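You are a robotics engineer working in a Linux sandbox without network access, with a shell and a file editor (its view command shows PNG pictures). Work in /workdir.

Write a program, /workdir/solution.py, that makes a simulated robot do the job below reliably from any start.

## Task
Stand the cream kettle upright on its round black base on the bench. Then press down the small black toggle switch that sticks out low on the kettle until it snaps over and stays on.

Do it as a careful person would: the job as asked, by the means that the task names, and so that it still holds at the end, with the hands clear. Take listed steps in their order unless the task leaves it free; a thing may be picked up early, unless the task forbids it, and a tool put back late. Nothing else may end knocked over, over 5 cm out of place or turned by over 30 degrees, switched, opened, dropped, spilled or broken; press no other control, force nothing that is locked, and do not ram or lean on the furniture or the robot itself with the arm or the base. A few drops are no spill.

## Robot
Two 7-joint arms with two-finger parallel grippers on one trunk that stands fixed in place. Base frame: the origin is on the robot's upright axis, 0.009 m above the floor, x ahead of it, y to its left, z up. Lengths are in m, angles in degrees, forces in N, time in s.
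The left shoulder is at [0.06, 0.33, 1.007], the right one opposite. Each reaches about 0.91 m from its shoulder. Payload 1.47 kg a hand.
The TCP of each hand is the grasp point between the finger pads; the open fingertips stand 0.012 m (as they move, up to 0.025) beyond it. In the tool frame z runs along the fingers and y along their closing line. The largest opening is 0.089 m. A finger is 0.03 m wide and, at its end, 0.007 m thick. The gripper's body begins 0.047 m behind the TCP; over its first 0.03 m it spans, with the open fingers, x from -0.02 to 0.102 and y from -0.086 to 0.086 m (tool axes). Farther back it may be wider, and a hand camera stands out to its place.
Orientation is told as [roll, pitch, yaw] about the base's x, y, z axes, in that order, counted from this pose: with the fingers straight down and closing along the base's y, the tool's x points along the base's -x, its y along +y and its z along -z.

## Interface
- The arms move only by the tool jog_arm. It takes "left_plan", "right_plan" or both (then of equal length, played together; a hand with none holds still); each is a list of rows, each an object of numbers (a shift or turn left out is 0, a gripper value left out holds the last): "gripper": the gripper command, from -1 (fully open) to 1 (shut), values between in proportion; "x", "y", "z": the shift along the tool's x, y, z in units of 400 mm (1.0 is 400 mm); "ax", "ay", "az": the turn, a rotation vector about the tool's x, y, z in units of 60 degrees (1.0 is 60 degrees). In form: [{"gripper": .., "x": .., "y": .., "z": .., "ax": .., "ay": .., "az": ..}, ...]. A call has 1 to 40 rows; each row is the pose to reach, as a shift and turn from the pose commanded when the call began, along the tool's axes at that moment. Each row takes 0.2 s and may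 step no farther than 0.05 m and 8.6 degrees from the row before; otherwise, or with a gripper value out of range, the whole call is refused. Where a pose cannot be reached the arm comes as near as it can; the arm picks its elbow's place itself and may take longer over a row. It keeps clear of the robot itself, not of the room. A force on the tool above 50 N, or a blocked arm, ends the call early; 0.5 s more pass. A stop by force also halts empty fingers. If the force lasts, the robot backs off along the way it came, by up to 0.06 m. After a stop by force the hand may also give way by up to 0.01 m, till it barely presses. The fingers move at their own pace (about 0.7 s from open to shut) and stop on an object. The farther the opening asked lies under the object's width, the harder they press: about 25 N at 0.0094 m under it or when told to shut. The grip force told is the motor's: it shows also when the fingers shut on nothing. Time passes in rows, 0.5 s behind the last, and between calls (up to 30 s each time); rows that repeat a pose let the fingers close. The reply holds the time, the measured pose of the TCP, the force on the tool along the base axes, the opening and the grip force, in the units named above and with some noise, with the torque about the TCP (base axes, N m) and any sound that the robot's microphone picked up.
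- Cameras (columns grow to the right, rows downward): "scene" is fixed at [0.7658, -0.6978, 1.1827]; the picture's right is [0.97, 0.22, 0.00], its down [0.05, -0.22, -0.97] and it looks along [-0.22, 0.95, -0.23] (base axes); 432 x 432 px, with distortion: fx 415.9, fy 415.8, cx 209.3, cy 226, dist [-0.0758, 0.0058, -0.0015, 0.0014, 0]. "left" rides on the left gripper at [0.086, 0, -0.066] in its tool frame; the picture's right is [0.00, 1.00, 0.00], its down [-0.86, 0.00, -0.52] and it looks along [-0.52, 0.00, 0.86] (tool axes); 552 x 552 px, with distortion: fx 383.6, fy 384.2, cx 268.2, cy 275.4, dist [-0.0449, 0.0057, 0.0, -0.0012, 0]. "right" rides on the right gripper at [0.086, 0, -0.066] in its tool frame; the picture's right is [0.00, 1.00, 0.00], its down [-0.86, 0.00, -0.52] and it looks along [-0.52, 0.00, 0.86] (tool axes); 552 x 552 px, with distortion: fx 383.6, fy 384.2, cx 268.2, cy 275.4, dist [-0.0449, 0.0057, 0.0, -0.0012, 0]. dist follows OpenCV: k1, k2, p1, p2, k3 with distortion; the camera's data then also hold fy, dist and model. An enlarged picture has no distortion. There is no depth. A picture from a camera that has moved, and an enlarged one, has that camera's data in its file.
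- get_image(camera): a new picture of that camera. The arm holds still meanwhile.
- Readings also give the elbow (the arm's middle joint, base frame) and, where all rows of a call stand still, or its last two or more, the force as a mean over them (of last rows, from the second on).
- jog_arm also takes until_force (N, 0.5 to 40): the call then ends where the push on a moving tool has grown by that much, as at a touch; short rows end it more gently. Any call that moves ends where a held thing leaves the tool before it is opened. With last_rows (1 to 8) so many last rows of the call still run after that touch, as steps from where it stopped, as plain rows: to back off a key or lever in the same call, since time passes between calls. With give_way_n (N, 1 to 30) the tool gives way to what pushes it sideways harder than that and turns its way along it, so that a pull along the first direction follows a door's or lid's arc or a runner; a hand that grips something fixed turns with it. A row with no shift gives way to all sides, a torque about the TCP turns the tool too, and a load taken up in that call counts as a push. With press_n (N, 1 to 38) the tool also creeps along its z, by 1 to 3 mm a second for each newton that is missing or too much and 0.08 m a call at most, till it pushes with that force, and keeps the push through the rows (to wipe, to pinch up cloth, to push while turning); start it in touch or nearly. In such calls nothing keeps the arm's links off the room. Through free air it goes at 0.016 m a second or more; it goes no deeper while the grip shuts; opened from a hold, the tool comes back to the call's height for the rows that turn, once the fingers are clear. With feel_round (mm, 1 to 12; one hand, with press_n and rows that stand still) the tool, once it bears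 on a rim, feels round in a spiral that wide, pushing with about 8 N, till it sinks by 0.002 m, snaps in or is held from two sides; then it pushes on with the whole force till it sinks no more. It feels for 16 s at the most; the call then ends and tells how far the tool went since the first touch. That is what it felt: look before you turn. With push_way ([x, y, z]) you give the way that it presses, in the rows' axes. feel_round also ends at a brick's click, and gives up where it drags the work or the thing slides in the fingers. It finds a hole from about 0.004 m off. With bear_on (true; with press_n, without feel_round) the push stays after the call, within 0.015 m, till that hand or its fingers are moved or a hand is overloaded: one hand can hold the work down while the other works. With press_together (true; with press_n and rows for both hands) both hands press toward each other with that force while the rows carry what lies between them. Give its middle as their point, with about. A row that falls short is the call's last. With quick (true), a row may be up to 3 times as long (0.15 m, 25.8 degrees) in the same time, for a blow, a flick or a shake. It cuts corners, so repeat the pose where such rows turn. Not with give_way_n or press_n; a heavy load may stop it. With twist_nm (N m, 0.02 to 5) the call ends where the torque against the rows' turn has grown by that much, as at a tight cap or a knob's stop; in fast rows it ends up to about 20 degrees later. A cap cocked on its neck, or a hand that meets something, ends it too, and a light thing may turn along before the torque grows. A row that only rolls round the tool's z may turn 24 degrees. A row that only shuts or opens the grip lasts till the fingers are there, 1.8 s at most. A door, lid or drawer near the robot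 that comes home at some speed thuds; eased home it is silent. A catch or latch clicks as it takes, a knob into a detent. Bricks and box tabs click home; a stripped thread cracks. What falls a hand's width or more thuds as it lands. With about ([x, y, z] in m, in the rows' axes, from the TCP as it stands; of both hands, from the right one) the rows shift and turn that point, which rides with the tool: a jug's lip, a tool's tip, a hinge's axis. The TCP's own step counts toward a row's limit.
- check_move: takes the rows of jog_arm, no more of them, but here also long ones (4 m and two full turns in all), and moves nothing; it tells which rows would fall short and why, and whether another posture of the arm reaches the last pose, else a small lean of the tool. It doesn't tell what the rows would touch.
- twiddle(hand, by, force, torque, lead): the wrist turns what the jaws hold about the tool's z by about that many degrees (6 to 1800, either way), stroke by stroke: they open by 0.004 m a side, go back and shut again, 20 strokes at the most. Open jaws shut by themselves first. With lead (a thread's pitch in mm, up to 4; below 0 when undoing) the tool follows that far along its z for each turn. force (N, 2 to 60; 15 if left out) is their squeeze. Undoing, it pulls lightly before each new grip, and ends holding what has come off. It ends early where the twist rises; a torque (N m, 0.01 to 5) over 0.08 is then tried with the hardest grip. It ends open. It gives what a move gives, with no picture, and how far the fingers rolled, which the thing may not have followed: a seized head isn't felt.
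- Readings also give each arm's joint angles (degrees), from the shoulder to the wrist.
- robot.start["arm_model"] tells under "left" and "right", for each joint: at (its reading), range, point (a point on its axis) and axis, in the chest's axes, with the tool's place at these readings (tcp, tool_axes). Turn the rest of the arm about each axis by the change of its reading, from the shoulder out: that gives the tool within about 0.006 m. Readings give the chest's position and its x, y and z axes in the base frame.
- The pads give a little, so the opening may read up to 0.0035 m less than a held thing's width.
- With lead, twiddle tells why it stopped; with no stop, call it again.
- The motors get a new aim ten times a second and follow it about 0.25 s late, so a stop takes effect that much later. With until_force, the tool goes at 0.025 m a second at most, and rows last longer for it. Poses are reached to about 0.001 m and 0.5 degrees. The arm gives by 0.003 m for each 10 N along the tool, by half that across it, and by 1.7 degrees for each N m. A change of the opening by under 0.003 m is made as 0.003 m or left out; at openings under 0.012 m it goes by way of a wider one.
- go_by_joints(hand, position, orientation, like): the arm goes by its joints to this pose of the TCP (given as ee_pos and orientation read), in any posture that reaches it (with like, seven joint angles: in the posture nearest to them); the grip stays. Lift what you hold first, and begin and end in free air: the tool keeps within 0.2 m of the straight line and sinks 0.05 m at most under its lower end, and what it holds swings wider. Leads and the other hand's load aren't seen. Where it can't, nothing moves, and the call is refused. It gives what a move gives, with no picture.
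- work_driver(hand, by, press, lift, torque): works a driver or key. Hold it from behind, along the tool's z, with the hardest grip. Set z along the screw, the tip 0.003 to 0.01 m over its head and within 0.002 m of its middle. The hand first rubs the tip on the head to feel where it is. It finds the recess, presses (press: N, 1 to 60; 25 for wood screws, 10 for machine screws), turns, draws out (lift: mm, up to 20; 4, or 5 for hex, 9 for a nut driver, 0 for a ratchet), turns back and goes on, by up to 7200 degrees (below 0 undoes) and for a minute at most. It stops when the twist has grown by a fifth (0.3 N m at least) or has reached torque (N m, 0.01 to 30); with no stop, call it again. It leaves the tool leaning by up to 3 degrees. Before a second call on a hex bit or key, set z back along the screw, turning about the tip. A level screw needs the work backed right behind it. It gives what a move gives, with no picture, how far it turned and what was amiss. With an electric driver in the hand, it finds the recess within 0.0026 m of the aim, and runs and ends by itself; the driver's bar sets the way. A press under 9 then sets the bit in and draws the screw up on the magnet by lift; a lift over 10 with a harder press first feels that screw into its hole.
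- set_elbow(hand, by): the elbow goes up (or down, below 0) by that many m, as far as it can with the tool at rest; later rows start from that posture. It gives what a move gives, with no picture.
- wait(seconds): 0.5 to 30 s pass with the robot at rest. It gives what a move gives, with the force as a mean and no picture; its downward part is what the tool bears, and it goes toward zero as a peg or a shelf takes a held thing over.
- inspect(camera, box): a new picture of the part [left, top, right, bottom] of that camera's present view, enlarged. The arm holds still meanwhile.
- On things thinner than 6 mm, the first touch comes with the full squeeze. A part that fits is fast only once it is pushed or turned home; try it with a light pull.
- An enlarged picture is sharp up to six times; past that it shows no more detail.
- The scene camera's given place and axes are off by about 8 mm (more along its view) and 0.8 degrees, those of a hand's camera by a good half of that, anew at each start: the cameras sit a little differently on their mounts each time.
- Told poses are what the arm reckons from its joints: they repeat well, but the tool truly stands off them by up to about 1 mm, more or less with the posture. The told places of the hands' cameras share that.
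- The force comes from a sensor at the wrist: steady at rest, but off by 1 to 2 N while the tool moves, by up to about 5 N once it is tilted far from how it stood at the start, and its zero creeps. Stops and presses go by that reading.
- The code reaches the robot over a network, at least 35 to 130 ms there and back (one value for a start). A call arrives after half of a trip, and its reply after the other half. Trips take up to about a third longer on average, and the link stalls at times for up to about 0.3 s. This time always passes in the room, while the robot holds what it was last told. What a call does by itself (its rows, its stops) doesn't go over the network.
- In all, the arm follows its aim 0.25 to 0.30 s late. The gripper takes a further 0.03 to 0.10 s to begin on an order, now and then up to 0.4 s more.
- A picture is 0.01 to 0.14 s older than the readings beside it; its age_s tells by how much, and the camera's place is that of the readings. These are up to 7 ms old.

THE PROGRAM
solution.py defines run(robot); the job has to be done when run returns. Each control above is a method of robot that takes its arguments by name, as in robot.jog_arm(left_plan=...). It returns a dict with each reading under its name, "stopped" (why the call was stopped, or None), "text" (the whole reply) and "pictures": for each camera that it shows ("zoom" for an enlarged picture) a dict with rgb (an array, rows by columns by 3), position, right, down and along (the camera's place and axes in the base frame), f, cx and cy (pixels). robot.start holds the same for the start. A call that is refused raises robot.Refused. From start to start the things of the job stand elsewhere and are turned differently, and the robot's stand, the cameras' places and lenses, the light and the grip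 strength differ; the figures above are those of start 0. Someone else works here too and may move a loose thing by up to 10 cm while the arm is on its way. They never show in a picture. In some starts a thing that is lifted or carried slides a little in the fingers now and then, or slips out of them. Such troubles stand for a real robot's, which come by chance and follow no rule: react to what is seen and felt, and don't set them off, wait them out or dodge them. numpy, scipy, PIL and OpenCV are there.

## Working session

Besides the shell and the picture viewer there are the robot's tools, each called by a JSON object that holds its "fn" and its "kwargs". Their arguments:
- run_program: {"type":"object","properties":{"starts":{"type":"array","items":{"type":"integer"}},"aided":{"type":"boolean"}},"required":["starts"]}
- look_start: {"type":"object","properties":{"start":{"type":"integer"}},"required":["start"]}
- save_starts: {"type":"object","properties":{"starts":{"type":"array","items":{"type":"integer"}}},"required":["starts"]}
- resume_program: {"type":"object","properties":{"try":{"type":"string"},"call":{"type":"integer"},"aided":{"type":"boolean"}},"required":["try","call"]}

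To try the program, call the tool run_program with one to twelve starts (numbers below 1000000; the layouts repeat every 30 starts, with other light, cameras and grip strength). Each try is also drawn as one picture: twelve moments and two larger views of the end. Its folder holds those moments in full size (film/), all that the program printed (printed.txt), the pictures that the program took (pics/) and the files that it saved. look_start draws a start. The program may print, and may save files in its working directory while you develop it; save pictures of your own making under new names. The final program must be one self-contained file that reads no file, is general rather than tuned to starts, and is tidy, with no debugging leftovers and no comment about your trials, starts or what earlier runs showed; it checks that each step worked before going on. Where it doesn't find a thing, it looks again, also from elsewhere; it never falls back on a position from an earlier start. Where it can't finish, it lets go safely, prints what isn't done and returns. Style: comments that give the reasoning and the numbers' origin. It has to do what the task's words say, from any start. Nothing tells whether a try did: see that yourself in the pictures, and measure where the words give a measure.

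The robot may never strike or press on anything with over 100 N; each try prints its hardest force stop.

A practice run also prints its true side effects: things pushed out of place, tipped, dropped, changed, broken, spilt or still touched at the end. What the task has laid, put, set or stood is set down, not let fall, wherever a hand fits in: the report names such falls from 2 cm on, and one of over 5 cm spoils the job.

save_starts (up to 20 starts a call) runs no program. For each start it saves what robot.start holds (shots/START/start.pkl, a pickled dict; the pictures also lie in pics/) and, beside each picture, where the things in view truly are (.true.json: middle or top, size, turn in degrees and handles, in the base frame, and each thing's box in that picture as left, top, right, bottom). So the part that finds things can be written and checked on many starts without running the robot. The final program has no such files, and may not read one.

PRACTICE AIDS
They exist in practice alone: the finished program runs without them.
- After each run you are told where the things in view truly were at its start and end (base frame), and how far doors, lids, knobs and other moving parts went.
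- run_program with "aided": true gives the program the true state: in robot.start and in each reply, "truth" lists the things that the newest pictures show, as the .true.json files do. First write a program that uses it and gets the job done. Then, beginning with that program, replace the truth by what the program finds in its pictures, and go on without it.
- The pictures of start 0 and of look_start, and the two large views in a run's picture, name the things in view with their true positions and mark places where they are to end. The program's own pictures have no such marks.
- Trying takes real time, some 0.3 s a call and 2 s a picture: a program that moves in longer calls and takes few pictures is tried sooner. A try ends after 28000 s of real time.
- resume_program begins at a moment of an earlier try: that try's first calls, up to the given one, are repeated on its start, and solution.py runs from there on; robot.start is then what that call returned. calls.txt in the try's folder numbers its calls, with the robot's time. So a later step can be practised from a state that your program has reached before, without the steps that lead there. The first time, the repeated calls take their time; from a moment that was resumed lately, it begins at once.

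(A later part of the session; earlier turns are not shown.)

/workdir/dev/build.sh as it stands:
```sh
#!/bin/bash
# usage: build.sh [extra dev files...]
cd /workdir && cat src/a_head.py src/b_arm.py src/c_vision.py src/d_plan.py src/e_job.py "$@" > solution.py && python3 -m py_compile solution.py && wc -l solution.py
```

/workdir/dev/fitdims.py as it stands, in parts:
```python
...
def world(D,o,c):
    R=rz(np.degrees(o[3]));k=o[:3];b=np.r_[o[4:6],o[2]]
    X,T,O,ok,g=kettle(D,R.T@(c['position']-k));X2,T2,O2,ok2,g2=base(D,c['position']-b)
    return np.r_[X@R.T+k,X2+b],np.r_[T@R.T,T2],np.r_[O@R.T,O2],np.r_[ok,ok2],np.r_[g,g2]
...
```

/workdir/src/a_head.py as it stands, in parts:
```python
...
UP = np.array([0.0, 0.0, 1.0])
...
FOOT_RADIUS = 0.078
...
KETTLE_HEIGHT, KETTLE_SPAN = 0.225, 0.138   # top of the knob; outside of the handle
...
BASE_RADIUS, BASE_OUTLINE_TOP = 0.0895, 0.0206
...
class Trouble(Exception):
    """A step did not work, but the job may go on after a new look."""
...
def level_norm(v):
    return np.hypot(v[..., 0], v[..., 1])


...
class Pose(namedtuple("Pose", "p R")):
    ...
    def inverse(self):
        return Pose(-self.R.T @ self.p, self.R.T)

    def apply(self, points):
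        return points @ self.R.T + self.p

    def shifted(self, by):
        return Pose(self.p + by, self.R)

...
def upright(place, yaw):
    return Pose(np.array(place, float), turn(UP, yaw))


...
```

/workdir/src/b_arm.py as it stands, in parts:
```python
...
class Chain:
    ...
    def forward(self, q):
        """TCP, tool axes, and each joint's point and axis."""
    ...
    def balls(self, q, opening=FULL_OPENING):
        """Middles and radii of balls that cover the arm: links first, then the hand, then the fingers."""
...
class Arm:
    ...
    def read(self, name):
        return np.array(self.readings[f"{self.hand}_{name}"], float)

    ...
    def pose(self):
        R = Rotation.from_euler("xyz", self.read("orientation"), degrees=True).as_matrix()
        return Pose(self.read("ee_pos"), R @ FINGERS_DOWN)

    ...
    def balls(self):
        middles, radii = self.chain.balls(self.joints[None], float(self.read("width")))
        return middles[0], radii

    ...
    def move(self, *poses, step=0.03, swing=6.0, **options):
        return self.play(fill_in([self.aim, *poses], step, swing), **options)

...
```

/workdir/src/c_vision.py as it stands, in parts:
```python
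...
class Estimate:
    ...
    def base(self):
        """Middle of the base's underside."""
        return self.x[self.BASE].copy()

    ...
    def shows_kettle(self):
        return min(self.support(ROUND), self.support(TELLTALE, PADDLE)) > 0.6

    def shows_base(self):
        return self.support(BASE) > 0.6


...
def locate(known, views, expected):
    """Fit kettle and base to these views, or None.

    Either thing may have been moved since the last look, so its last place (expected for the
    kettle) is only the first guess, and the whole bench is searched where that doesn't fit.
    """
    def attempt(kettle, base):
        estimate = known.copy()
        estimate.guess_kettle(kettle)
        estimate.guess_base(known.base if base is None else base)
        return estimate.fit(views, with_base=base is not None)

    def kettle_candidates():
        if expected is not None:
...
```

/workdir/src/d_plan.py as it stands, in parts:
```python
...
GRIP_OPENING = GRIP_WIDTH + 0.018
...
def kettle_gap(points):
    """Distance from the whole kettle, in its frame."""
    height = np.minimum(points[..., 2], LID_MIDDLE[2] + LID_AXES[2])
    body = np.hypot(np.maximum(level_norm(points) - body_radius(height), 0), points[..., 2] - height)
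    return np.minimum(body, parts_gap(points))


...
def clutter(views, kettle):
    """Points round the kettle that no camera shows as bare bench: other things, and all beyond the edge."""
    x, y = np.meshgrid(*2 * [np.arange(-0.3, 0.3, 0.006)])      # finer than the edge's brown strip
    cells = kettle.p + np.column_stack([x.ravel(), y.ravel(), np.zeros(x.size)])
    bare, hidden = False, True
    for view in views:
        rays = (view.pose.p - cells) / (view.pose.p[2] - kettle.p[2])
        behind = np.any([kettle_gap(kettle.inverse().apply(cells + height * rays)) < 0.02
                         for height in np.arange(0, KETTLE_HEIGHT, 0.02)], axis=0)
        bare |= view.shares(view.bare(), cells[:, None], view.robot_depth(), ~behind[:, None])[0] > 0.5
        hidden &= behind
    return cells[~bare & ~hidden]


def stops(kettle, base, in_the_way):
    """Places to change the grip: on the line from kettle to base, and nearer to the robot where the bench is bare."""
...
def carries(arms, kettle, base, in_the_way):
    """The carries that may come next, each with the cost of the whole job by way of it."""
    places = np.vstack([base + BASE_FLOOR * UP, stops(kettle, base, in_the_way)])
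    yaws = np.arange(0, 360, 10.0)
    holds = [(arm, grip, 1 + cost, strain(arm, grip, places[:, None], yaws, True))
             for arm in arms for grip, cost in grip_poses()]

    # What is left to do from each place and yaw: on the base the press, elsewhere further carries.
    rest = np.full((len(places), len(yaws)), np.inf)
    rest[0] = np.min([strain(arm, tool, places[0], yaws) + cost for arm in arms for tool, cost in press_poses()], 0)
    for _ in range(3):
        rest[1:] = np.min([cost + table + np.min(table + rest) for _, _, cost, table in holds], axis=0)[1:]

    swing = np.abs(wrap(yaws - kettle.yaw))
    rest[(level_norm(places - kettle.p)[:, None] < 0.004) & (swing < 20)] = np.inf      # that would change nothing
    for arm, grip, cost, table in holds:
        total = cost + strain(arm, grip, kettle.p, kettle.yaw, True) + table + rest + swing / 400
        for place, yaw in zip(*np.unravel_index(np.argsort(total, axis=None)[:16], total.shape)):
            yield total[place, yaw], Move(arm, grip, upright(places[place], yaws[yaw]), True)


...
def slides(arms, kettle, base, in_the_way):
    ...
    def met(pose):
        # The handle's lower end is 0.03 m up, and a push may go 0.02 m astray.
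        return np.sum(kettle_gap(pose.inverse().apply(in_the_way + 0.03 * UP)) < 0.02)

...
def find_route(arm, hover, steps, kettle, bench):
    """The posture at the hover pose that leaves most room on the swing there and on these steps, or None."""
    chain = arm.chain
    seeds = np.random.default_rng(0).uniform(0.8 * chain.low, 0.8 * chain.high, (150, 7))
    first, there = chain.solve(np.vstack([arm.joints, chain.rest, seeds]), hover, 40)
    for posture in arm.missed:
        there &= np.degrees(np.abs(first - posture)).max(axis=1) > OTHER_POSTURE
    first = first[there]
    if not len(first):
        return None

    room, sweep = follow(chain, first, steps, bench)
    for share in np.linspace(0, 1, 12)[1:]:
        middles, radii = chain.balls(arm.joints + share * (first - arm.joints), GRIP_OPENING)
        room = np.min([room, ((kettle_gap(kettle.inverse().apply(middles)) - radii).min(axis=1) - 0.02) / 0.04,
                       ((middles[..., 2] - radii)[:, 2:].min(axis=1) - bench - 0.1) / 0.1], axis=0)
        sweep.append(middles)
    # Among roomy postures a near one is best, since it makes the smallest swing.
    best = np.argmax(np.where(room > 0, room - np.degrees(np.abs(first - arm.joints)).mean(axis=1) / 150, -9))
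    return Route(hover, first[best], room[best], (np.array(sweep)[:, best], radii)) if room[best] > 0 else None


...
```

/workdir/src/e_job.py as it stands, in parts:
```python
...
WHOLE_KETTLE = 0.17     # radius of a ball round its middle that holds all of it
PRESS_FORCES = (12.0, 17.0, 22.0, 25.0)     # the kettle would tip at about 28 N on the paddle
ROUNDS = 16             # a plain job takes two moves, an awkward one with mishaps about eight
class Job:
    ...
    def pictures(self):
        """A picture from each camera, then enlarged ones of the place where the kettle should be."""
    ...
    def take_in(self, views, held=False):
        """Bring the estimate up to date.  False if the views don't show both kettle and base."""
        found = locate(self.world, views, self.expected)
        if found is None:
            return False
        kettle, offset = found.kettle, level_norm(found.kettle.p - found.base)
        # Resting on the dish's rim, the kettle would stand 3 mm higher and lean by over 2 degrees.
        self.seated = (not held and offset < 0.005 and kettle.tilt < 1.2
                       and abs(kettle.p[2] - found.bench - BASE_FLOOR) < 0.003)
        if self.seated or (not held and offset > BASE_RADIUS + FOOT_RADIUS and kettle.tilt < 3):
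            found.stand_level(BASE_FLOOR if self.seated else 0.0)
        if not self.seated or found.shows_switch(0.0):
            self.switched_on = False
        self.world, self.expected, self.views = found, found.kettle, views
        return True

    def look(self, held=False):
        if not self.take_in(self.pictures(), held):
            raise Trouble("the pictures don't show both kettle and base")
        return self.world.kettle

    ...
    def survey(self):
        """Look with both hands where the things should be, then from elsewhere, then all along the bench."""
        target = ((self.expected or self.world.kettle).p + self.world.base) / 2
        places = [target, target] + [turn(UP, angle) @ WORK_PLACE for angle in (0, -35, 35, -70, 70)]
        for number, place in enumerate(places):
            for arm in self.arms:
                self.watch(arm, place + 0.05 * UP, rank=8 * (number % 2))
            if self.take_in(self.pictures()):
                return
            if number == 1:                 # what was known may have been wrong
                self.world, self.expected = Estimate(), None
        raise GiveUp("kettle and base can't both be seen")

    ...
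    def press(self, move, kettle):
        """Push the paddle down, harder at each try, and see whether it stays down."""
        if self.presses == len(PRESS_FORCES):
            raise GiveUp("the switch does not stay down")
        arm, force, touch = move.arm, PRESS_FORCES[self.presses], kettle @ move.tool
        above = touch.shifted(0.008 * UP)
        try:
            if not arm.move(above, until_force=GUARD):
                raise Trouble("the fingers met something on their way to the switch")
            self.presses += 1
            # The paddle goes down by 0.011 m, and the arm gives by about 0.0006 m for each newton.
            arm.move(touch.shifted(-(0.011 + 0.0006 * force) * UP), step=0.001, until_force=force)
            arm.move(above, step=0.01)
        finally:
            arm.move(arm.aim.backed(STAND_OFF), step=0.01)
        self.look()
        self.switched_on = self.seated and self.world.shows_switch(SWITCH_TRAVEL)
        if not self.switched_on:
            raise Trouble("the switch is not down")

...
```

```bash
cd /workdir && cat dev/show.py; python3 dev/show.py runs/013_start4 95 135 | cut -c1-260
```

```text
"""compact view of a run's log: show.py run_dir [first_call last_call]"""
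import re, sys
lines = open(sys.argv[1] + "/log.txt").read().split("\n")
a, b = (int(sys.argv[2]), int(sys.argv[3])) if len(sys.argv) > 3 else (0, 10**9)
n = 0; out = []
for l in lines:
    m = re.match(r"\s*(?:LOOK )?#(\d+)", l)
    if m: n = int(m.group(1))
    if not a <= n <= b: continue
    m = re.match(r"\s*#(\d+) t(\S+) (\w+) (\w+) (\d+) (\{.*?\}) p(\[.*?\]) o(\[.*?\]) F(\[.*?\]) T(\[.*?\]) w(\S+) g(\S+) q(\[.*?\]) (.*)", l)
    if m:
        g = m.groups()
        out.append(f"#{g[0]} t{g[1]} {g[2][:3]} {g[3][0]}{g[4]} z{g[6].split(',')[2][:-1]} F{g[8].replace(' ','')} w{float(g[10])*1000:.1f} g{g[11]} {g[13].strip()[:70]}")
    elif l.startswith("      off"): out[-1:] = [(out[-1] if out else "") + " " + re.sub(r"\s+", " ", l.strip()).split("]")[0] + "]" + (" SHORT" if "SHORT" in l else "")]
    elif l.startswith("LOOK"): out.append(re.sub(r"\s+", " ", re.sub(r"K\[.*?\] | n\[.*", "", l)))
    elif l.startswith("     ERR"): out[-1] += " |" + re.sub(r"\s+", " ", l.split("|")[1]).replace(" lid -0.0", "").replace(" lid 0.0", "")
    else: out.append(l)
print("\n".join(out))
LOOK #96 5v 0.1s ok yaw -120.4 tilt 2.2 rel[-125.4 252. 40.3] sw -0.1 seated False sup [0.81, 0.91, 0.9, 0.79] | true rel[-126.8 254.2 39.9] tilt 2 sw 0.0
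ROOM 1.00
#98 t139.5 jog r30 z 1.0181 F[1.1,0.8,-13.9] w41.3 g23.5  off [ 1.9 2.6 -0.4]
#99 t140.6 wai r0 z 1.0181 F[1.2,1.0,-13.9] w41.3 g23.2 
LOOK #104 5v 0.1s ok yaw -120.3 tilt 1.4 rel[ 2.8 1.3 33.2] sw 0.2 seated False sup [0.7, 0.85, 0.89, 0.86] | true rel[ 1.6 4.6 33.2] tilt 1 sw 0.0
ROOM 1.00
#106 t142.7 jog r1 z 1.0155 F[0.7,0.4,-14.3] w40.8 g23.5  off [ 1.7 2. -0.1]
#107 t143.8 wai r0 z 1.0152 F[1.0,0.3,-14.1] w40.8 g23.9 
LOOK #112 5v 0.1s ok yaw -118.2 tilt 0.9 rel[-4.7 2.5 28.5] sw 0.3 seated False sup [0.71, 0.85, 0.9, 0.82] | true rel[-6.2 6.8 28.7] tilt 1 sw 0.0
ROOM 1.00
#114 t145.7 jog r1 z 1.0149 F[0.8,0.7,-13.9] w40.8 g24.0  off [ 1.4 2.4 -0.5]
#115 t146.8 wai r0 z 1.0149 F[0.8,0.9,-13.7] w40.8 g23.9 
LOOK #120 5v 0.1s ok yaw -120.0 tilt 0.3 rel[-1.3 1.4 27.7] sw 0.3 seated False sup [0.7, 0.86, 0.89, 0.82] | true rel[-2.6 4.4 27.5] tilt 0 sw 0.0
#121 t148.9 wai r0 z 1.0149 F[0.8,0.8,-14.0] w40.8 g23.2 
#122 t151.9 jog r25 z 1.0023 F[1.0,-1.1,-6.6] w40.8 g23.7 stopped in row 12 (right hand): the force on the tool changed by as mu off [ 1.3 1.9 36.9] SHORT
#123 t153.1 wai r0 z 1.0023 F[1.3,-1.2,-7.2] w40.8 g23.6 
#124 t153.9 jog r1 z 1.0023 F[0.8,-1.6,-5.6] w40.8 g22.9  off [0. 0.2 1.5]
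#125 t155.1 wai r0 z 1.0023 F[1.0,-2.1,-4.6] w40.8 g23.6 
#126 t155.9 jog r1 z 1.0022 F[0.7,-2.4,-2.3] w40.8 g23.7  off [-0.1 0. 2.9]
#127 t157.0 wai r0 z 1.0022 F[0.7,-2.3,-2.4] w40.8 g24.0 
#128 t160.4 jog r4 z 0.9982 F[1.1,0.7,0.1] w59.5 g0.0  off [-1.1 -1.6 -1.1]
#129 t164.5 jog r4 z 1.0028 F[0.9,0.5,-0.1] w59.5 g0.1  off [ 0.1 -0.4 -3.2]
#130 t173.3 jog r7 z 1.2014 F[1.1,0.5,0.1] w59.5 g0.0  off [ 1.2 1.4 -3.2]
#131 t175.0 go_ l0 z 1.2337 F[0.2,-0.4,0.5] w59.5 g0.0 
#132 t179.2 go_ r0 z 1.2197 F[0.6,0.0,-0.4] w59.5 g0.2 
```

```bash
cd /workdir && for s in 1 2 3 4 5 6 7 9 10 11 17 27; do echo "== $s"; python3 dev/show.py runs/013_start$s | grep LOOK | awk '{print}' | grep -E "rel\[ ?-?[0-9]\.[0-9]? +-?[0-9]\.[0-9]? " | sed -E 's/LOOK (#[0-9]+).* yaw ([^ ]+) tilt ([^ ]+) (rel\[[^]]*\]).*sup (\[[^]]*\]) \| true (rel\[[^]]*\]).*/\1 y\2 \4 T\6/' | tail -7 | sed -n '1,3p;7p' | tr '\n' ';'; echo; done
```

```text
== 1
#55 y-169.4 rel[ 0.5 2.7 28.4] Trel[ 0.2 3.5 27.7];#63 y-169.4 rel[-0.5 1.1 27.8] Trel[-0.8 2. 27.7];#79 y-170.3 rel[-0.3 0.9 16.2] Trel[-0.7 1.4 15.6];#112 y-170.3 rel[-0.6 1.1 16.2] Trel[-0.8 1.5 15.6];
== 2
#54 y-140.1 rel[ 1.6 0.3 37. ] Trel[ 1.7 1.1 36.7];#61 y-139.9 rel[-0.3 0.6 28.5] Trel[ 0.4 0.8 27.7];#78 y-141.5 rel[ 0.6 -1.1 16.3] Trel[ 0.8 -0.4 15.6];#107 y-141.4 rel[ 0.3 -0.9 16.2] Trel[ 0.7 -0.4 15.6];
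== 3
#55 y-130.3 rel[ 1.6 0.5 38.1] Trel[ 1.4 0.3 37.6];#63 y-130.3 rel[ 1.1 -0.6 28.4] Trel[ 1.6 -0.7 28.7];#81 y-130.0 rel[ 0.3 -1.2 16.3] Trel[ 0.3 -0.8 15.6];#114 y-130.0 rel[ 0.1 -1.1 16.1] Trel[ 0.2 -0.8 15.6];
== 4
#177 y-119.1 rel[-1.3 2.2 31.8] Trel[-1.9 4.3 31.8];#185 y-119.7 rel[-1.9 0.4 28. ] Trel[-2.9 1.9 27.6];#203 y-121.1 rel[-1.1 1.2 16.5] Trel[-0.6 2.3 15.7];#236 y-121.0 rel[-1.2 1.2 16.5] Trel[-0.7 2.2 15.6];
== 5
#55 y-150.3 rel[-0.5 -0.5 38.3] Trel[-1.5 -0.6 37.6];#63 y-150.1 rel[-0.5 0.5 27.7] Trel[-0.9 0.7 26.5];#81 y-151.6 rel[-0.2 -1.1 16.2] Trel[-0.3 -0.8 15.6];#114 y-151.6 rel[-0.4 -0.8 16.2] Trel[-0.3 -0.8 15.6];
== 6
#80 y159.4 rel[ 0.8 -0.8 37.1] Trel[ 1.4 -0.3 36.6];#88 y160.3 rel[-0.2 -0.1 28.2] Trel[ 0.5 0.9 27.6];#106 y160.7 rel[ 0.4 -0.4 16.2] Trel[ 0.8 0.6 15.6];#139 y160.7 rel[ 0.3 -0.2 16.3] Trel[ 0.8 0.6 15.6];
== 7
#47 y168.6 rel[-0.3 -2.1 38. ] Trel[-0.1 -1.1 36.9];#55 y170.0 rel[-0.5 0.4 29.5] Trel[-0.9 1.1 28.6];#79 y170.3 rel[-1.1 2.6 16.1] Trel[-0.8 2.8 15.6];#112 y170.4 rel[-1.1 2.8 16.2] Trel[-0.8 2.9 15.6];
== 9
#55 y-69.8 rel[ 1.2 0.2 38.5] Trel[ 1.5 0.4 38.5];#63 y-69.7 rel[-0.4 -0.6 27.2] Trel[-0.6 -0.7 26.5];#85 y-68.8 rel[-1.8 -0.2 16.3] Trel[-1.3 -0.3 15.7];#118 y-68.8 rel[-2. -0.5 16.5] Trel[-1.4 -0.5 15.6];
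== 10
#61 y-40.1 rel[ 1.2 0.7 38.5] Trel[ 1.3 0.9 37.4];#68 y-40.1 rel[ 0.2 0.6 28.4] Trel[ 0.9 0.8 27.7];#87 y-38.5 rel[-1.2 -1.5 16.3] Trel[-0.9 -2.2 15.7];#116 y-38.4 rel[-1.3 -1.6 16.3] Trel[-0.9 -2.3 15.6];
== 11
#89 y-119.2 rel[-2.8 1.6 28.1] Trel[-2.3 1.8 28.5];#97 y-119.9 rel[-0.3 0.1 28.5] Trel[ 0.5 0.6 28.6];#115 y-120.6 rel[ 0.9 -0.8 16.3] Trel[ 1.3 -0.8 16.7];#148 y-120.7 rel[ 0.7 -0.8 16.3] Trel[ 1.2 -0.9 16.6];
== 17
#78 y-129.8 rel[-1.4 -0.6 36.5] Trel[-1.5 -0.3 36.3];#86 y-130.3 rel[-0.8 0.3 28.5] Trel[-0.7 0.4 27.6];#104 y-130.2 rel[-0.8 0.3 16.2] Trel[-0.5 0.2 15.7];#137 y-130.2 rel[-1. 0.4 16.1] Trel[-0.6 0.2 15.6];
== 27
#90 y-11.1 rel[ 0.7 1.3 16.4] Trel[ 0.7 2. 15.7];#100 y-11.1 rel[ 0.7 1.2 16.4] Trel[ 0.8 2. 15.7];#110 y-11.1 rel[ 0.7 1.2 16.4] Trel[ 0.8 2. 15.7];#141 y-11.0 rel[ 0.8 1. 16.5] Trel[ 0.8 2. 15.7];
```

```bash
cd /workdir && cp -r src dev/src_013 && python3 - <<'EOF'
import re
def sub(f,a,b):
    s=open(f).read();assert s.count(a)==1,(f,a,s.count(a));open(f,'w').write(s.replace(a,b))
v,p,j='src/c_vision.py','src/d_plan.py','src/e_job.py'
sub(v,'''    """Fit kettle and base to these views, or None.

''','''    """Fit kettle and base to these views; the kettle alone if the base doesn't show; else None.

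''')
sub(v,'''                return estimate
        return None
    return None''','''                return estimate
        return attempt(kettle, None)
    return None''')
sub(j,'''        """Bring the estimate up to date.  False if the views don't show both kettle and base."""
        found = locate(self.world, views, self.expected)
        if found is None:
            return False
        kettle, offset = found.kettle, level_norm(found.kettle.p - found.base)
''','''        """Bring the estimate up to date.  False if the views don't show enough for that."""
        found = locate(self.world, views, self.expected)
        if found is None or not found.shows_kettle():
            return False
        kettle, offset = found.kettle, level_norm(found.kettle.p - found.base)
        apart = offset > BASE_RADIUS + FOOT_RADIUS
        if not apart and not found.shows_base():        # an arm may hide the base till the kettle gets there
            return False
''')
sub(j,'''(not held and offset > BASE_RADIUS + FOOT_RADIUS and kettle.tilt < 3)''','''(not held and apart and kettle.tilt < 3)''')
sub(j,'''raise Trouble("the pictures don't show both kettle and base")''','''raise Trouble("the pictures don't show how the kettle stands")''')
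sub(j,'''            if self.take_in(self.pictures()):
                return''','''            if self.take_in(self.pictures()) and self.world.shows_base():
                return''')
sub(j,'''            # The paddle goes down by 0.011 m, and the arm gives by about 0.0006 m for each newton.
            arm.move(touch.shifted(-(0.011 + 0.0006 * force) * UP), step=0.001, until_force=force)''',
'''            # The paddle goes down by 0.01 m, and arm and fingers give by up to 0.0009 m for each newton.
            arm.move(touch.shifted(-(0.01 + 0.0009 * force) * UP), step=0.001, until_force=force)''')
sub(p,'''    for share in np.linspace(0, 1, 12)[1:]:
        middles, radii = chain.balls(arm.joints + share * (first - arm.joints), GRIP_OPENING)
        room = np.min([room, ((kettle_gap(kettle.inverse().apply(middles)) - radii).min(axis=1) - 0.02) / 0.04,
                       ((middles[..., 2] - radii)[:, 2:].min(axis=1) - bench - 0.1) / 0.1], axis=0)
''','''    shares = np.linspace(0, 1, 12)[1:, None]
    line = arm.pose.p + shares * (hover.p - arm.pose.p)
    for share in shares:
        q = arm.joints + share * (first - arm.joints)
        middles, radii = chain.balls(q, GRIP_OPENING)
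        # The robot straightens a swing's curve, but may refuse a wide one; so those are the last resort.
        room = np.min([room, np.maximum((0.5 - cdist(chain.forward(q)[0], line).min(axis=1)) / 0.2, 0.01),
                       ((kettle_gap(kettle.inverse().apply(middles)) - radii).min(axis=1) - 0.02) / 0.04,
                       ((middles[..., 2] - radii)[:, 2:].min(axis=1) - bench - 0.1) / 0.1], axis=0)
''')
sub(p,'np.arange(-0.3, 0.3, 0.006)])      #','np.arange(-0.42, 0.42, 0.006)])    #')
sub(p,'''        return np.sum(kettle_gap(pose.inverse().apply(in_the_way + 0.03 * UP)) < 0.02)''',
'''        near = in_the_way[level_norm(in_the_way - pose.p) < KETTLE_SPAN + 0.02]
        return np.sum(kettle_gap(pose.inverse().apply(near + 0.03 * UP)) < 0.02)''')
EOF
python3 - <<'EOF'
exec(open('/workdir/dev/tp.py').read().split("if __name")[0])
k=upright([.7,0,.85],0)
for b in ([.7,.001,.85],[.7,0,.85],[.7,.1,.85],[.7,.3,.85]):
    print(stops(k,np.array(b),np.zeros((0,3))).shape, stops(k,np.array(b),np.ones((4,3))).shape)
print(kettle_gap(np.zeros((0,3))))
EOF
grep -h -A1 "click" runs/013_start{27,17,7}/log.txt | cut -c1-260; grep -h -B2 "click" runs/013_start27/log.txt | cut -c1-260
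```

```text
(0, 3) (0, 3)
(0, 3) (0, 3)
(0, 3) (0, 3)
(12, 3) (12, 3)
[]
  #126 t161.4 jog_arm right 27 {'until_force': 12.0} p[0.4068, -0.7679, 0.9035] o[0.2, 44.9, -145.9] F[-1.9, 2.0, 8.9] T[0.08, 0.01, -0.01] w0.0 g21.9 q[57, -59, -105, 101, -13, 59, -86]  ['heard: click']
      off [-1.2 -1.2  5.8] [-0.1 -0.  -0.2] 
--
  #121 t185.2 jog_arm right 27 {'until_force': 12.0} p[0.5623, -0.1466, 0.9105] o[-0.2, 45.4, 169.6] F[-3.3, -0.8, 7.7] T[-0.01, 0.03, -0.02] w0.0 g22.0 q[109, 38, -78, 139, 46, 2, 10]  ['heard: click']
      off [1.7 0.2 3.4] [-0.   0.3  0.1] 
--
  #96 t129.0 jog_arm left 27 {'until_force': 12.0} p[0.6828, -0.1801, 0.9023] o[0.1, 45.1, 140.5] F[-2.0, 0.9, 3.4] T[-0.08, -0.13, 0.02] w0.0 g23.1 q[-108, -63, 128, 71, 80, 29, -42]  ['heard: click']
      off [ 0.7 -0.5  3.3] [-0.1  0.1 -0.1] 
  #125 t155.3 jog_arm right 3 {'until_force': 6.0} p[0.4074, -0.767, 0.9234] o[-0.1, 44.7, -146.1] F[0.4, 0.6, -0.7] T[-0.03, 0.0, -0.04] w0.0 g22.2 q[56, -58, -102, 100, -13, 61, -84]  
      off [-0.6 -0.3 -0.5] [ 0.1 -0.2 -0. ] 
  #126 t161.4 jog_arm right 27 {'until_force': 12.0} p[0.4068, -0.7679, 0.9035] o[0.2, 44.9, -145.9] F[-1.9, 2.0, 8.9] T[0.08, 0.01, -0.01] w0.0 g21.9 q[57, -59, -105, 101, -13, 59, -86]  ['heard: click']
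```

```bash
cd /workdir && python3 - <<'EOF'
def sub(f,a,b):
    s=open(f).read();assert s.count(a)==1,(f,a,s.count(a));open(f,'w').write(s.replace(a,b))
v,p,j='src/c_vision.py','src/d_plan.py','src/e_job.py'
sub(j,'(12.0, 17.0, 22.0, 25.0)','(10.0, 15.0, 20.0, 25.0)')
sub(p,'''    # What is left to do from each place and yaw: on the base the press, elsewhere further carries.''','''    # What is left to do from each place and yaw: the press once it is on the base, or further carries.''')
sub(p,'''        rest[1:] = np.min([cost + table + np.min(table + rest) for _, _, cost, table in holds], axis=0)[1:]''','''        rest = np.min([rest] + [cost + table + np.min(table + rest) for _, _, cost, table in holds], axis=0)''')
EOF
(OMP_NUM_THREADS=1 python3 dev/tp.py $(seq 0 14) > /tmp/tp1.txt & OMP_NUM_THREADS=1 python3 dev/tp.py $(seq 15 29) > /tmp/tp2.txt; wait); cat /tmp/tp1.txt /tmp/tp2.txt | cut -c1-230; dev/build.sh dev/wrap.py
```

```text
0 [0.74 0.16] -40 [ 0.68 -0.14] carr r c90 d10 room 0.17 ->(0.68 -0.14) -70 7s | pres r c105 d45 room 1.00 0s
1 [0.77 0.08] -171 [ 0.75 -0.17] carr l c90 d10 room 0.68 ->(0.75 -0.17) -170 1s | pres l c120 d45 room 1.00 0s
2 [0.7  0.21] -114 [ 0.71 -0.12] carr l c90 d22 room 0.78 ->(0.71 -0.12) -130 3s | pres l c120 d45 room 1.00 0s
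3 [0.77 0.3 ] -127 [ 0.64 -0.04] carr l c90 d22 room 0.83 ->(0.64 -0.04) -130 3s | pres l c120 d45 room 1.00 0s
4 [0.88 0.2 ] -101 [ 0.91 -0.2 ] carr l c90 d10 room 0.63 ->(0.85 0.05) -120 1s | carr r c90 d10 room 0.54 ->(0.91 -0.20) -130 1s | pres r c120 d45 room 1.00 0s
5 [0.7  0.15] -156 [ 0.78 -0.13] carr l c90 d22 room 0.67 ->(0.78 -0.13) -160 2s | pres l c120 d45 room 1.00 0s
6 [0.8  0.04] -173 [ 0.85 -0.23] carr r c-90 d10 room 0.45 ->(0.85 -0.23) 160 1s | pres r c-165 d45 room 1.00 0s
7 [ 0.67 -0.01] -165 [ 0.73 -0.29] carr r c-90 d10 room 0.86 ->(0.73 -0.29) 170 1s | pres l c150 d45 room 1.00 0s
8 [ 0.7  -0.06] 88 [ 0.78 -0.35] carr r c-90 d22 room 0.60 ->(0.78 -0.35) 130 3s | pres r c-165 d45 room 1.00 0s
9 [0.72 0.15] -69 [ 0.77 -0.3 ] carr r c90 d22 room 0.97 ->(0.77 -0.30) -70 3s | pres r c105 d45 room 1.00 0s
10 [ 0.68 -0.08] -10 [ 0.7  -0.34] carr r c90 d10 room 0.52 ->(0.70 -0.34) -50 3s | pres r c90 d45 room 1.00 0s
11 [0.91 0.2 ] -85 [ 0.72 -0.28] slid l c60 d30 room 0.94 ->(0.87 0.05) -85 4s[(0.054, 'lid')] =>(0.85 0.07) -107 | carr r c90 d10 room 0.61 ->(0.72 -0.28) -130 2s | pres r c120 d45 room 1.00 0s
12 [0.66 0.27] 87 [ 0.73 -0.05] carr l c-90 d22 room 0.72 ->(0.73 -0.05) 110 2s | pres l c-165 d35 room 1.00 0s
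13 [0.68 0.18] -58 [ 0.79 -0.29] carr r c90 d10 room 0.73 ->(0.79 -0.29) -90 2s | pres r c120 d45 room 1.00 0s
14 [0.76 0.08] 126 [ 0.7  -0.24] carr r c-90 d10 room 0.44 ->(0.70 -0.24) 140 2s | pres l c165 d45 room 1.00 0s
15 [ 0.8  -0.05] -81 [ 0.58 -0.2 ] carr r c90 d22 room 0.83 ->(0.58 -0.20) -80 3s | pres r c120 d45 room 0.86 0s
16 [0.81 0.11] 50 [ 0.67 -0.2 ] carr l c-90 d10 room 0.61 ->(0.67 -0.20) 40 2s | pres r c30 d45 room 1.00 0s
17 [0.75 0.14] -13 [ 0.68 -0.17] slid r c45 d30 room 0.75 ->(0.65 0.26) -13 2s =>(0.67 0.26) -29 | carr l c90 d22 room 0.95 ->(0.68 -0.17) -140 3s | pres l c120 d45 room 1.00 0s
18 [0.62 0.29] -74 [ 0.85 -0.09] carr r c90 d10 room 0.77 ->(0.85 -0.09) -120 1s | pres r c120 d45 room 1.00 0s
19 [0.69 0.23] 37 [ 0.79 -0.12] carr l c-90 d22 room 0.33 ->(0.67 0.17) 130 9s | carr r c-90 d22 room 0.84 ->(0.79 -0.12) 160 2s | pres l c150 d45 room 1.00 0s
20 [0.88 0.08] -164 [ 0.69 -0.17] carr l c90 d10 room 0.47 ->(0.69 -0.17) -160 2s | pres l c120 d45 room 1.00 0s
21 [0.69 0.08] -75 [ 0.62 -0.23] carr l c90 d10 room 0.84 ->(0.62 -0.23) -130 3s | pres r c120 d45 room 0.87 0s
22 [0.62 0.17] -35 [ 0.61 -0.14] carr r c90 d10 room 1.00 ->(0.61 -0.14) -60 0s | pres r c105 d45 room 1.00 0s
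23 [ 0.77 -0.  ] 173 [ 0.67 -0.23] carr l c90 d10 room 0.85 ->(0.67 -0.23) 180 1s | pres l c120 d45 room 1.00 0s
24 [0.69 0.19] 109 [ 0.63 -0.15] carr l c-90 d22 room 0.75 ->(0.63 -0.15) 100 2s | pres l c-165 d45 room 1.00 0s
25 [0.59 0.21] 174 [ 0.84 -0.02] carr r c-90 d10 room 0.66 ->(0.84 -0.02) 160 1s | pres l c165 d45 room 1.00 0s
26 [0.8  0.08] -119 [ 0.62 -0.21] carr l c90 d10 room 0.63 ->(0.62 -0.21) -140 1s | pres l c120 d45 room 1.00 0s
27 [ 0.72 -0.44] 37 [ 0.38 -0.66] carr r c-90 d10 room 1.00 ->(0.38 -0.66) -10 4s | pres r c30 d45 room 1.00 0s
28 [0.8  0.14] 170 [ 0.8  -0.23] carr r c-90 d10 room 0.59 ->(0.80 -0.23) 160 1s | pres r c180 d45 room 1.00 0s
29 [0.79 0.22] -137 [ 0.67 -0.15] carr l c90 d22 room 0.94 ->(0.67 -0.15) -130 3s | pres r c120 d45 room 1.00 0s
1458 solution.py
```

{"fn": "run_program", "kwargs": {"starts": [30,38,42,43,44,45,46,48,49,50,51,52], "aided": true}}

```text
start 30: the program ran to its end; ended at 160 s after 114 calls; force stops 0; side effects: none; picture: runs/014_start30/film.png
truly, at the start (base frame, m): kettle middle [0.76, 0.142, 0.939], turned -40.0 degrees; kettle base top [0.677, -0.137, 0.858], turned 1.0 degrees; kettle switch middle [0.716, 0.053, 0.863], turned to -0.0 degrees (shut 0.0, open 14.0); kettle lid middle [0.739, 0.161, 1.04], turned to -0.0 degrees (shut 0.0, open 82.0); kettle base middle [0.677, -0.137, 0.853], turned -179.0 degrees
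truly, at the end (base frame, m): kettle middle [0.691, -0.164, 0.955], turned -59.0 degrees; kettle switch middle [0.622, -0.234, 0.87], turned to 14.0 degrees (shut 0.0, open 14.0); kettle lid middle [0.677, -0.14, 1.056], turned to -0.0 degrees (shut 0.0, open 82.0); kettle base middle [0.677, -0.137, 0.853], turned -179.0 degrees
truly, parts that move: kettle switch turns from 0 (shut) to 14 (open) degrees: -0 at the start, -0 to 14 on the way, 14 at the end; kettle lid turns from 0 (shut) to 82 (open) degrees: -0 at the start, -0 to -0 on the way, -0 at the end; tea bench right drawer slides from 0 (shut) to 370 (open) mm: 63.9 at the start, 63.9 to 63.9 on the way, 63.9 at the end
Done: the kettle stands on its base and its switch is on.

start 38: the program ran to its end; ended at 148 s after 114 calls; force stops 0; side effects: none; picture: runs/014_start38/film.png
truly, at the start (base frame, m): kettle middle [0.7, -0.027, 0.945], turned 88.0 degrees; kettle base top [0.782, -0.354, 0.864], turned -96.0 degrees; kettle switch middle [0.797, -0.007, 0.87], turned to -0.0 degrees (shut 0.0, open 14.0); kettle lid middle [0.698, -0.055, 1.046], turned to -0.0 degrees (shut 0.0, open 82.0)
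truly, at the end (base frame, m): kettle middle [0.763, -0.331, 0.961], turned 131.0 degrees; kettle switch middle [0.82, -0.25, 0.876], turned to 14.0 degrees (shut 0.0, open 14.0); kettle lid middle [0.781, -0.352, 1.062], turned to -0.0 degrees (shut 0.0, open 82.0); kettle base middle [0.782, -0.354, 0.859], turned 84.0 degrees
truly, parts that move: kettle switch turns from 0 (shut) to 14 (open) degrees: -0 at the start, -0 to 14 on the way, 14 at the end; kettle lid turns from 0 (shut) to 82 (open) degrees: -0 at the start, -0 to -0 on the way, -0 at the end; tea bench right drawer slides from 0 (shut) to 370 (open) mm: 69.3 at the start, 69.3 to 69.3 on the way, 69.3 at the end
Done: the kettle stands on its base and its switch is on.

start 42: the program ran to its end; ended at 154 s after 106 calls; force stops 0; side effects: none; picture: runs/014_start42/film.png
truly, at the start (base frame, m): kettle middle [0.665, 0.303, 0.946], turned 87.0 degrees; kettle base top [0.732, -0.051, 0.864], turned -87.0 degrees; kettle switch middle [0.763, 0.322, 0.87], turned to -0.0 degrees (shut 0.0, open 14.0); kettle lid middle [0.663, 0.275, 1.047], turned to -0.0 degrees (shut 0.0, open 82.0); kettle base middle [0.732, -0.051, 0.859], turned 93.0 degrees
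truly, at the end (base frame, m): kettle middle [0.714, -0.022, 0.962], turned 120.0 degrees; kettle switch middle [0.785, 0.046, 0.876], turned to 14.0 degrees (shut 0.0, open 14.0); kettle lid middle [0.728, -0.047, 1.063], turned to -0.0 degrees (shut 0.0, open 82.0); kettle base middle [0.732, -0.051, 0.859], turned 93.0 degrees
truly, parts that move: kettle switch turns from 0 (shut) to 14 (open) degrees: -0 at the start, -0 to 14 on the way, 14 at the end; kettle lid turns from 0 (shut) to 82 (open) degrees: -0 at the start, -0 to -0 on the way, -0 at the end; microwave timer dial turns from 0 (shut) to 300 (open) degrees: 0 at the start, 0 to 0 on the way, 0 at the end; microwave power dial turns from 0 (shut) to 180 (open) degrees: 180 at the start, 180 to 180 on the way, 180 at the end; tea bench left drawer slides from 0 (shut) to 370 (open) mm: 43.4 at the start, 43.4 to 43.4 on the way, 43.4 at the end; tea bench right drawer slides from 0 (shut) to 370 (open) mm: 0 at the start, 0 to 0 on the way, 0 at the end
Done: the kettle stands on its base and its switch is on.

start 43: the program ran to its end; ended at 156 s after 107 calls; force stops 0; side effects: none; picture: runs/014_start43/film.png
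truly, at the start (base frame, m): kettle middle [0.701, 0.152, 0.94], turned -58.0 degrees; kettle base top [0.793, -0.293, 0.859], turned -94.0 degrees; kettle switch middle [0.632, 0.08, 0.865], turned to -0.0 degrees (shut 0.0, open 14.0); kettle lid middle [0.687, 0.176, 1.041], turned to -0.0 degrees (shut 0.0, open 82.0)
truly, at the end (base frame, m): kettle middle [0.803, -0.323, 0.956], turned -69.0 degrees; kettle switch middle [0.722, -0.379, 0.871], turned to 14.0 degrees (shut 0.0, open 14.0); kettle lid middle [0.794, -0.297, 1.057], turned to -0.0 degrees (shut 0.0, open 82.0); kettle base middle [0.793, -0.293, 0.854], turned 86.0 degrees
truly, parts that move: kettle switch turns from 0 (shut) to 14 (open) degrees: -0 at the start, -0 to 14 on the way, 14 at the end; kettle lid turns from 0 (shut) to 82 (open) degrees: -0 at the start, -0 to -0 on the way, -0 at the end; tea bench right drawer slides from 0 (shut) to 370 (open) mm: 52 at the start, 52 to 52 on the way, 52 at the end
Done: the kettle stands on its base and its switch is on.

start 44: the program ran to its end; ended at 161 s after 112 calls; force stops 0; side effects: none; picture: runs/014_start44/film.png
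truly, at the start (base frame, m): kettle middle [0.737, 0.101, 0.943], turned 126.0 degrees; kettle base top [0.701, -0.236, 0.862], turned -129.0 degrees; kettle switch middle [0.8, 0.178, 0.868], turned to -0.0 degrees (shut 0.0, open 14.0)
truly, at the end (base frame, m): kettle middle [0.677, -0.215, 0.959], turned 140.0 degrees; kettle switch middle [0.721, -0.126, 0.874], turned to 14.0 degrees (shut 0.0, open 14.0); kettle lid middle [0.698, -0.233, 1.06], turned to -0.0 degrees (shut 0.0, open 82.0); kettle base middle [0.701, -0.236, 0.857], turned 51.0 degrees
truly, parts that move: kettle switch turns from 0 (shut) to 14 (open) degrees: -0 at the start, -0 to 14 on the way, 14 at the end; kettle lid turns from 0 (shut) to 82 (open) degrees: -0 at the start, -0 to -0 on the way, -0 at the end; tea bench left drawer slides from 0 (shut) to 370 (open) mm: 62.7 at the start, 62.7 to 62.7 on the way, 62.7 at the end; microwave timer dial turns from 0 (shut) to 300 (open) degrees: 0 at the start, 0 to 0 on the way, 0 at the end; microwave power dial turns from 0 (shut) to 180 (open) degrees: 180 at the start, 180 to 180 on the way, 180 at the end; tea bench right drawer slides from 0 (shut) to 370 (open) mm: 36.6 at the start, 36.6 to 36.6 on the way, 36.6 at the end
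Done: the kettle stands on its base and its switch is on.

start 45: the program ran to its end; ended at 153 s after 120 calls; force stops 0; side effects: none; picture: runs/014_start45/film.png
truly, at the start (base frame, m): kettle middle [0.808, -0.081, 0.953], turned -81.0 degrees; kettle base top [0.582, -0.197, 0.871], turned -174.0 degrees; kettle switch middle [0.717, -0.12, 0.877], turned to -0.0 degrees (shut 0.0, open 14.0); kettle base middle [0.582, -0.197, 0.866], turned 6.0 degrees
truly, at the end (base frame, m): kettle middle [0.593, -0.227, 0.969], turned -79.0 degrees; kettle switch middle [0.503, -0.267, 0.883], turned to 14.0 degrees (shut 0.0, open 14.0); kettle lid middle [0.588, -0.199, 1.069], turned to -0.0 degrees (shut 0.0, open 82.0); kettle base middle [0.584, -0.197, 0.866], turned 6.0 degrees
truly, parts that move: kettle switch turns from 0 (shut) to 14 (open) degrees: -0 at the start, -0 to 14 on the way, 14 at the end; kettle lid turns from 0 (shut) to 82 (open) degrees: -0 at the start, -0 to -0 on the way, -0 at the end; tea bench right drawer slides from 0 (shut) to 370 (open) mm: 0 at the start, 0 to 0 on the way, 0 at the end
Done: the kettle stands on its base and its switch is on.

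start 46: the program ran to its end; ended at 161 s after 113 calls; force stops 0; side effects: none; picture: runs/014_start46/film.png
truly, at the start (base frame, m): kettle middle [0.828, 0.13, 0.94], turned 50.0 degrees; kettle base top [0.67, -0.204, 0.858], turned -44.0 degrees; kettle switch middle [0.917, 0.086, 0.864], turned to -0.0 degrees (shut 0.0, open 14.0)
truly, at the end (base frame, m): kettle middle [0.693, -0.185, 0.956], turned 40.0 degrees; kettle switch middle [0.772, -0.243, 0.87], turned to 14.0 degrees (shut 0.0, open 14.0); kettle lid middle [0.671, -0.203, 1.056], turned to -0.0 degrees (shut 0.0, open 82.0); kettle base middle [0.67, -0.204, 0.853], turned 136.0 degrees
truly, parts that move: kettle switch turns from 0 (shut) to 14 (open) degrees: -0 at the start, -0 to 14 on the way, 14 at the end; kettle lid turns from 0 (shut) to 82 (open) degrees: -0 at the start, -0 to -0 on the way, -0 at the end; microwave power dial turns from 0 (shut) to 180 (open) degrees: 180 at the start, 180 to 180 on the way, 180 at the end; microwave timer dial turns from 0 (shut) to 300 (open) degrees: 0 at the start, 0 to 0 on the way, 0 at the end; tea bench left drawer slides from 0 (shut) to 370 (open) mm: 0 at the start, 0 to 0 on the way, 0 at the end; tea bench right drawer slides from 0 (shut) to 370 (open) mm: 0 at the start, 0 to 0 on the way, 0 at the end
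Done: the kettle stands on its base and its switch is on.

start 48: the program ran to its end; ended at 146 s after 113 calls; force stops 0; side effects: none; picture: runs/014_start48/film.png
truly, at the start (base frame, m): kettle middle [0.627, 0.256, 0.943], turned -74.0 degrees; kettle base top [0.849, -0.086, 0.862], turned -124.0 degrees; kettle switch middle [0.54, 0.207, 0.867], turned to -0.0 degrees (shut 0.0, open 14.0); kettle lid middle [0.62, 0.283, 1.044], turned to -0.0 degrees (shut 0.0, open 82.0); lid middle [0.674, 0.509, 0.905], turned -86.0 degrees
truly, at the end (base frame, m): kettle middle [0.833, -0.113, 0.959], turned -120.0 degrees; kettle switch middle [0.739, -0.085, 0.874], turned to 14.0 degrees (shut 0.0, open 14.0); kettle lid middle [0.848, -0.089, 1.06], turned to -0.0 degrees (shut 0.0, open 82.0)
truly, parts that move: kettle switch turns from 0 (shut) to 14 (open) degrees: -0 at the start, -0 to 14 on the way, 14 at the end; kettle lid turns from 0 (shut) to 82 (open) degrees: -0 at the start, -0 to -0 on the way, -0 at the end; tea bench right drawer slides from 0 (shut) to 370 (open) mm: 0 at the start, 0 to 0 on the way, 0 at the end
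Done: the kettle stands on its base and its switch is on.

start 49: the program ran to its end; ended at 226 s after 161 calls; force stops 0; side effects: none; picture: runs/014_start49/film.png
truly, at the start (base frame, m): kettle middle [0.711, 0.253, 0.948], turned 37.0 degrees; kettle base top [0.787, -0.116, 0.866], turned -143.0 degrees; kettle switch middle [0.789, 0.191, 0.872], turned to -0.0 degrees (shut 0.0, open 14.0); kettle lid middle [0.688, 0.236, 1.049], turned to -0.0 degrees (shut 0.0, open 82.0)
truly, at the end (base frame, m): kettle middle [0.759, -0.099, 0.964], turned 151.0 degrees; kettle switch middle [0.784, -0.004, 0.878], turned to 14.0 degrees (shut 0.0, open 14.0); kettle lid middle [0.784, -0.113, 1.065], turned to -0.0 degrees (shut 0.0, open 82.0); kettle base middle [0.787, -0.116, 0.861], turned 37.0 degrees
truly, parts that move: kettle switch turns from 0 (shut) to 14 (open) degrees: -0 at the start, -0 to 14 on the way, 14 at the end; kettle lid turns from 0 (shut) to 82 (open) degrees: -0 at the start, -0 to -0 on the way, -0 at the end; microwave power dial turns from 0 (shut) to 180 (open) degrees: 180 at the start, 180 to 180 on the way, 180 at the end; microwave timer dial turns from 0 (shut) to 300 (open) degrees: 0 at the start, 0 to 0 on the way, 0 at the end; tea bench left drawer slides from 0 (shut) to 370 (open) mm: 50.4 at the start, 50.4 to 50.4 on the way, 50.4 at the end; tea bench right drawer slides from 0 (shut) to 370 (open) mm: 0 at the start, 0 to 0 on the way, 0 at the end
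Done: the kettle stands on its base and its switch is on.

start 50: the program ran to its end; ended at 156 s after 112 calls; force stops 0; side effects: none; picture: runs/014_start50/film.png
truly, at the start (base frame, m): kettle middle [0.851, 0.073, 0.947], turned -164.0 degrees; kettle base top [0.695, -0.167, 0.866], turned -96.0 degrees; kettle switch middle [0.801, 0.159, 0.871], turned to -0.0 degrees (shut 0.0, open 14.0)
truly, at the end (base frame, m): kettle middle [0.666, -0.177, 0.963], turned -160.0 degrees; kettle switch middle [0.61, -0.096, 0.878], turned to 14.0 degrees (shut 0.0, open 14.0); kettle lid middle [0.692, -0.168, 1.064], turned to -0.0 degrees (shut 0.0, open 82.0); kettle base middle [0.695, -0.167, 0.861], turned 84.0 degrees
truly, parts that move: kettle switch turns from 0 (shut) to 14 (open) degrees: -0 at the start, -0 to 14 on the way, 14 at the end; kettle lid turns from 0 (shut) to 82 (open) degrees: -0 at the start, -0 to -0 on the way, -0 at the end; tea bench right drawer slides from 0 (shut) to 370 (open) mm: 0 at the start, 0 to 0 on the way, 0 at the end
Done: the kettle stands on its base and its switch is on.

start 51: the program ran to its end; ended at 154 s after 123 calls; force stops 0; side effects: none; picture: runs/014_start51/film.png
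truly, at the start (base frame, m): kettle middle [0.7, 0.053, 0.949], turned -75.0 degrees; kettle base top [0.624, -0.229, 0.868], turned -160.0 degrees; kettle switch middle [0.612, 0.005, 0.873], turned to -0.0 degrees (shut 0.0, open 14.0); kettle lid middle [0.693, 0.08, 1.05], turned to -0.0 degrees (shut 0.0, open 82.0)
truly, at the end (base frame, m): kettle middle [0.605, -0.252, 0.965], turned -130.0 degrees; kettle switch middle [0.517, -0.209, 0.88], turned to 14.0 degrees (shut 0.0, open 14.0); kettle lid middle [0.624, -0.23, 1.066], turned to -0.0 degrees (shut 0.0, open 82.0); kettle base middle [0.624, -0.229, 0.862], turned 20.0 degrees
truly, parts that move: kettle switch turns from 0 (shut) to 14 (open) degrees: -0 at the start, -0 to 14 on the way, 14 at the end; kettle lid turns from 0 (shut) to 82 (open) degrees: -0 at the start, -0 to -0 on the way, -0 at the end; tea bench right drawer slides from 0 (shut) to 370 (open) mm: 0 at the start, 0 to 0 on the way, 0 at the end
Done: the kettle stands on its base and its switch is on.

start 52: the program ran to its end; ended at 146 s after 113 calls; force stops 0; side effects: none; picture: runs/014_start52/film.png
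truly, at the start (base frame, m): kettle middle [0.643, 0.147, 0.94], turned -35.0 degrees; kettle base top [0.612, -0.137, 0.859], turned -39.0 degrees; kettle switch middle [0.606, 0.055, 0.864], turned to -0.0 degrees (shut 0.0, open 14.0); kettle lid middle [0.62, 0.164, 1.041], turned to -0.0 degrees (shut 0.0, open 82.0); kettle base middle [0.612, -0.137, 0.854], turned 141.0 degrees
truly, at the end (base frame, m): kettle middle [0.627, -0.163, 0.956], turned -59.0 degrees; kettle switch middle [0.557, -0.232, 0.871], turned to 14.0 degrees (shut 0.0, open 14.0); kettle lid middle [0.613, -0.138, 1.057], turned to -0.0 degrees (shut 0.0, open 82.0); kettle base middle [0.612, -0.137, 0.854], turned 141.0 degrees
truly, parts that move: kettle switch turns from 0 (shut) to 14 (open) degrees: -0 at the start, -0 to 14 on the way, 14 at the end; kettle lid turns from 0 (shut) to 82 (open) degrees: -0 at the start, -0 to -0 on the way, -0 at the end; tea bench right drawer slides from 0 (shut) to 370 (open) mm: 0 at the start, 0 to 0 on the way, 0 at the end
Done: the kettle stands on its base and its switch is on.
```

```bash
cd /workdir && python3 dev/sum.py 'runs/014*' | cut -c1-300
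```

```text
014_start30  true rel[-2.5 0. 15.6] tilt 0 sw 14.0 lid -0.0 
   carry r d10 plan 0.32: 0.32 0.31 0.34 0.49 0.58 
   press r d45 plan 1.00: 0.89 [#98 click 4.4]
014_start38  true rel[ 1.7 -0.7 15.6] tilt 0 sw 14.0 lid -0.0 
   carry r d22 plan 0.59: 0.40 1.00 1.00 1.00 1.00 
   press r d45 plan 1.00: 0.99 [#98 click 6.1]
014_start42  true rel[-2.1 1.7 16.6] tilt 0 sw 14.0 lid -0.0 
   carry l d10 plan 0.19: 0.19 0.28 0.56 0.27 0.19 
   press l d45 plan 1.00: 1.00 [#92 click 6.5]
014_start43  true rel[-1.2 -0.3 15.6] tilt 0 sw 14.0 lid -0.0 
   carry r d22 plan 1.00: 1.00 1.00 1.00 1.00 1.00 
   press r d45 plan 1.00: 1.00 [#93 click 3.0]
014_start44  true rel[ 0.3 0.8 15.6] tilt 0 sw 14.0 lid -0.0 
   carry r d10 plan 0.44: 0.42 0.56 0.73 0.33 0.33 
   press l d45 plan 1.00: 1.00 [#96 click 5.8]
014_start45  true rel[ 5.3 1.1 16.6] tilt 0 sw 14.0 lid -0.0 
   carry r d22 plan 0.82: 0.47 0.91 1.00 0.98 0.93 0.92 
   press r d45 plan 0.85: 0.88 [#105 click 8.3]
014_start46  true rel[-1.2 -1.7 16.7] tilt 0 sw 14.0 lid -0.0 
   carry l d10 plan 0.59: 0.57 0.59 0.65 0.83 0.78 
   press r d45 plan 1.00: 1.00 (#97 off 7) [#97 click 7.3]
014_start48  true rel[-0.3 0.4 15.6] tilt 0 sw 14.0 lid -0.0 
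   carry r d10 plan 0.75: 0.72 0.98 0.96 0.93 0.99 
   press r d45 plan 1.00: 1.00 [#97 click 5.8]
014_start49  true rel[-0.4 2. 16.5] tilt 0 sw 14.0 lid -0.0 
   carry l d22 plan 0.14: 0.28 0.91 0.19 
   carry r d22 plan 0.85: 0.67 1.00 1.00 1.00 
   press l d45 plan 1.00: 1.00 [#145 click 6.8]
014_start50  true rel[ 0.6 1. 15.6] tilt 0 sw 14.0 lid -0.0 
   carry l d10 plan 0.49: 0.56 0.56 0.49 1.00 0.98 
   press l d45 plan 1.00: 1.00 (#96 off 6) [#96 click 8.6]
014_start51  true rel[ 1.2 1.4 15.6] tilt 0 sw 14.0 lid -0.0 
   carry l d10 plan 0.92: 0.93 0.96 1.00 1.00 (#49 stop F[-0.8, -1.4, -15.1] w0.0479 g6.0) 1.00 0.94 0.89 
   press l d45 plan 1.00: 1.00 [#110 click 5.3]
014_start52  true rel[-1.3 1.1 15.6] tilt 0 sw 14.0 lid -0.0 
   carry r d10 plan 1.00: 1.00 0.99 1.00 1.00 1.00 
   press r d45 plan 1.00: 1.00 [#97 click 6.7]
```

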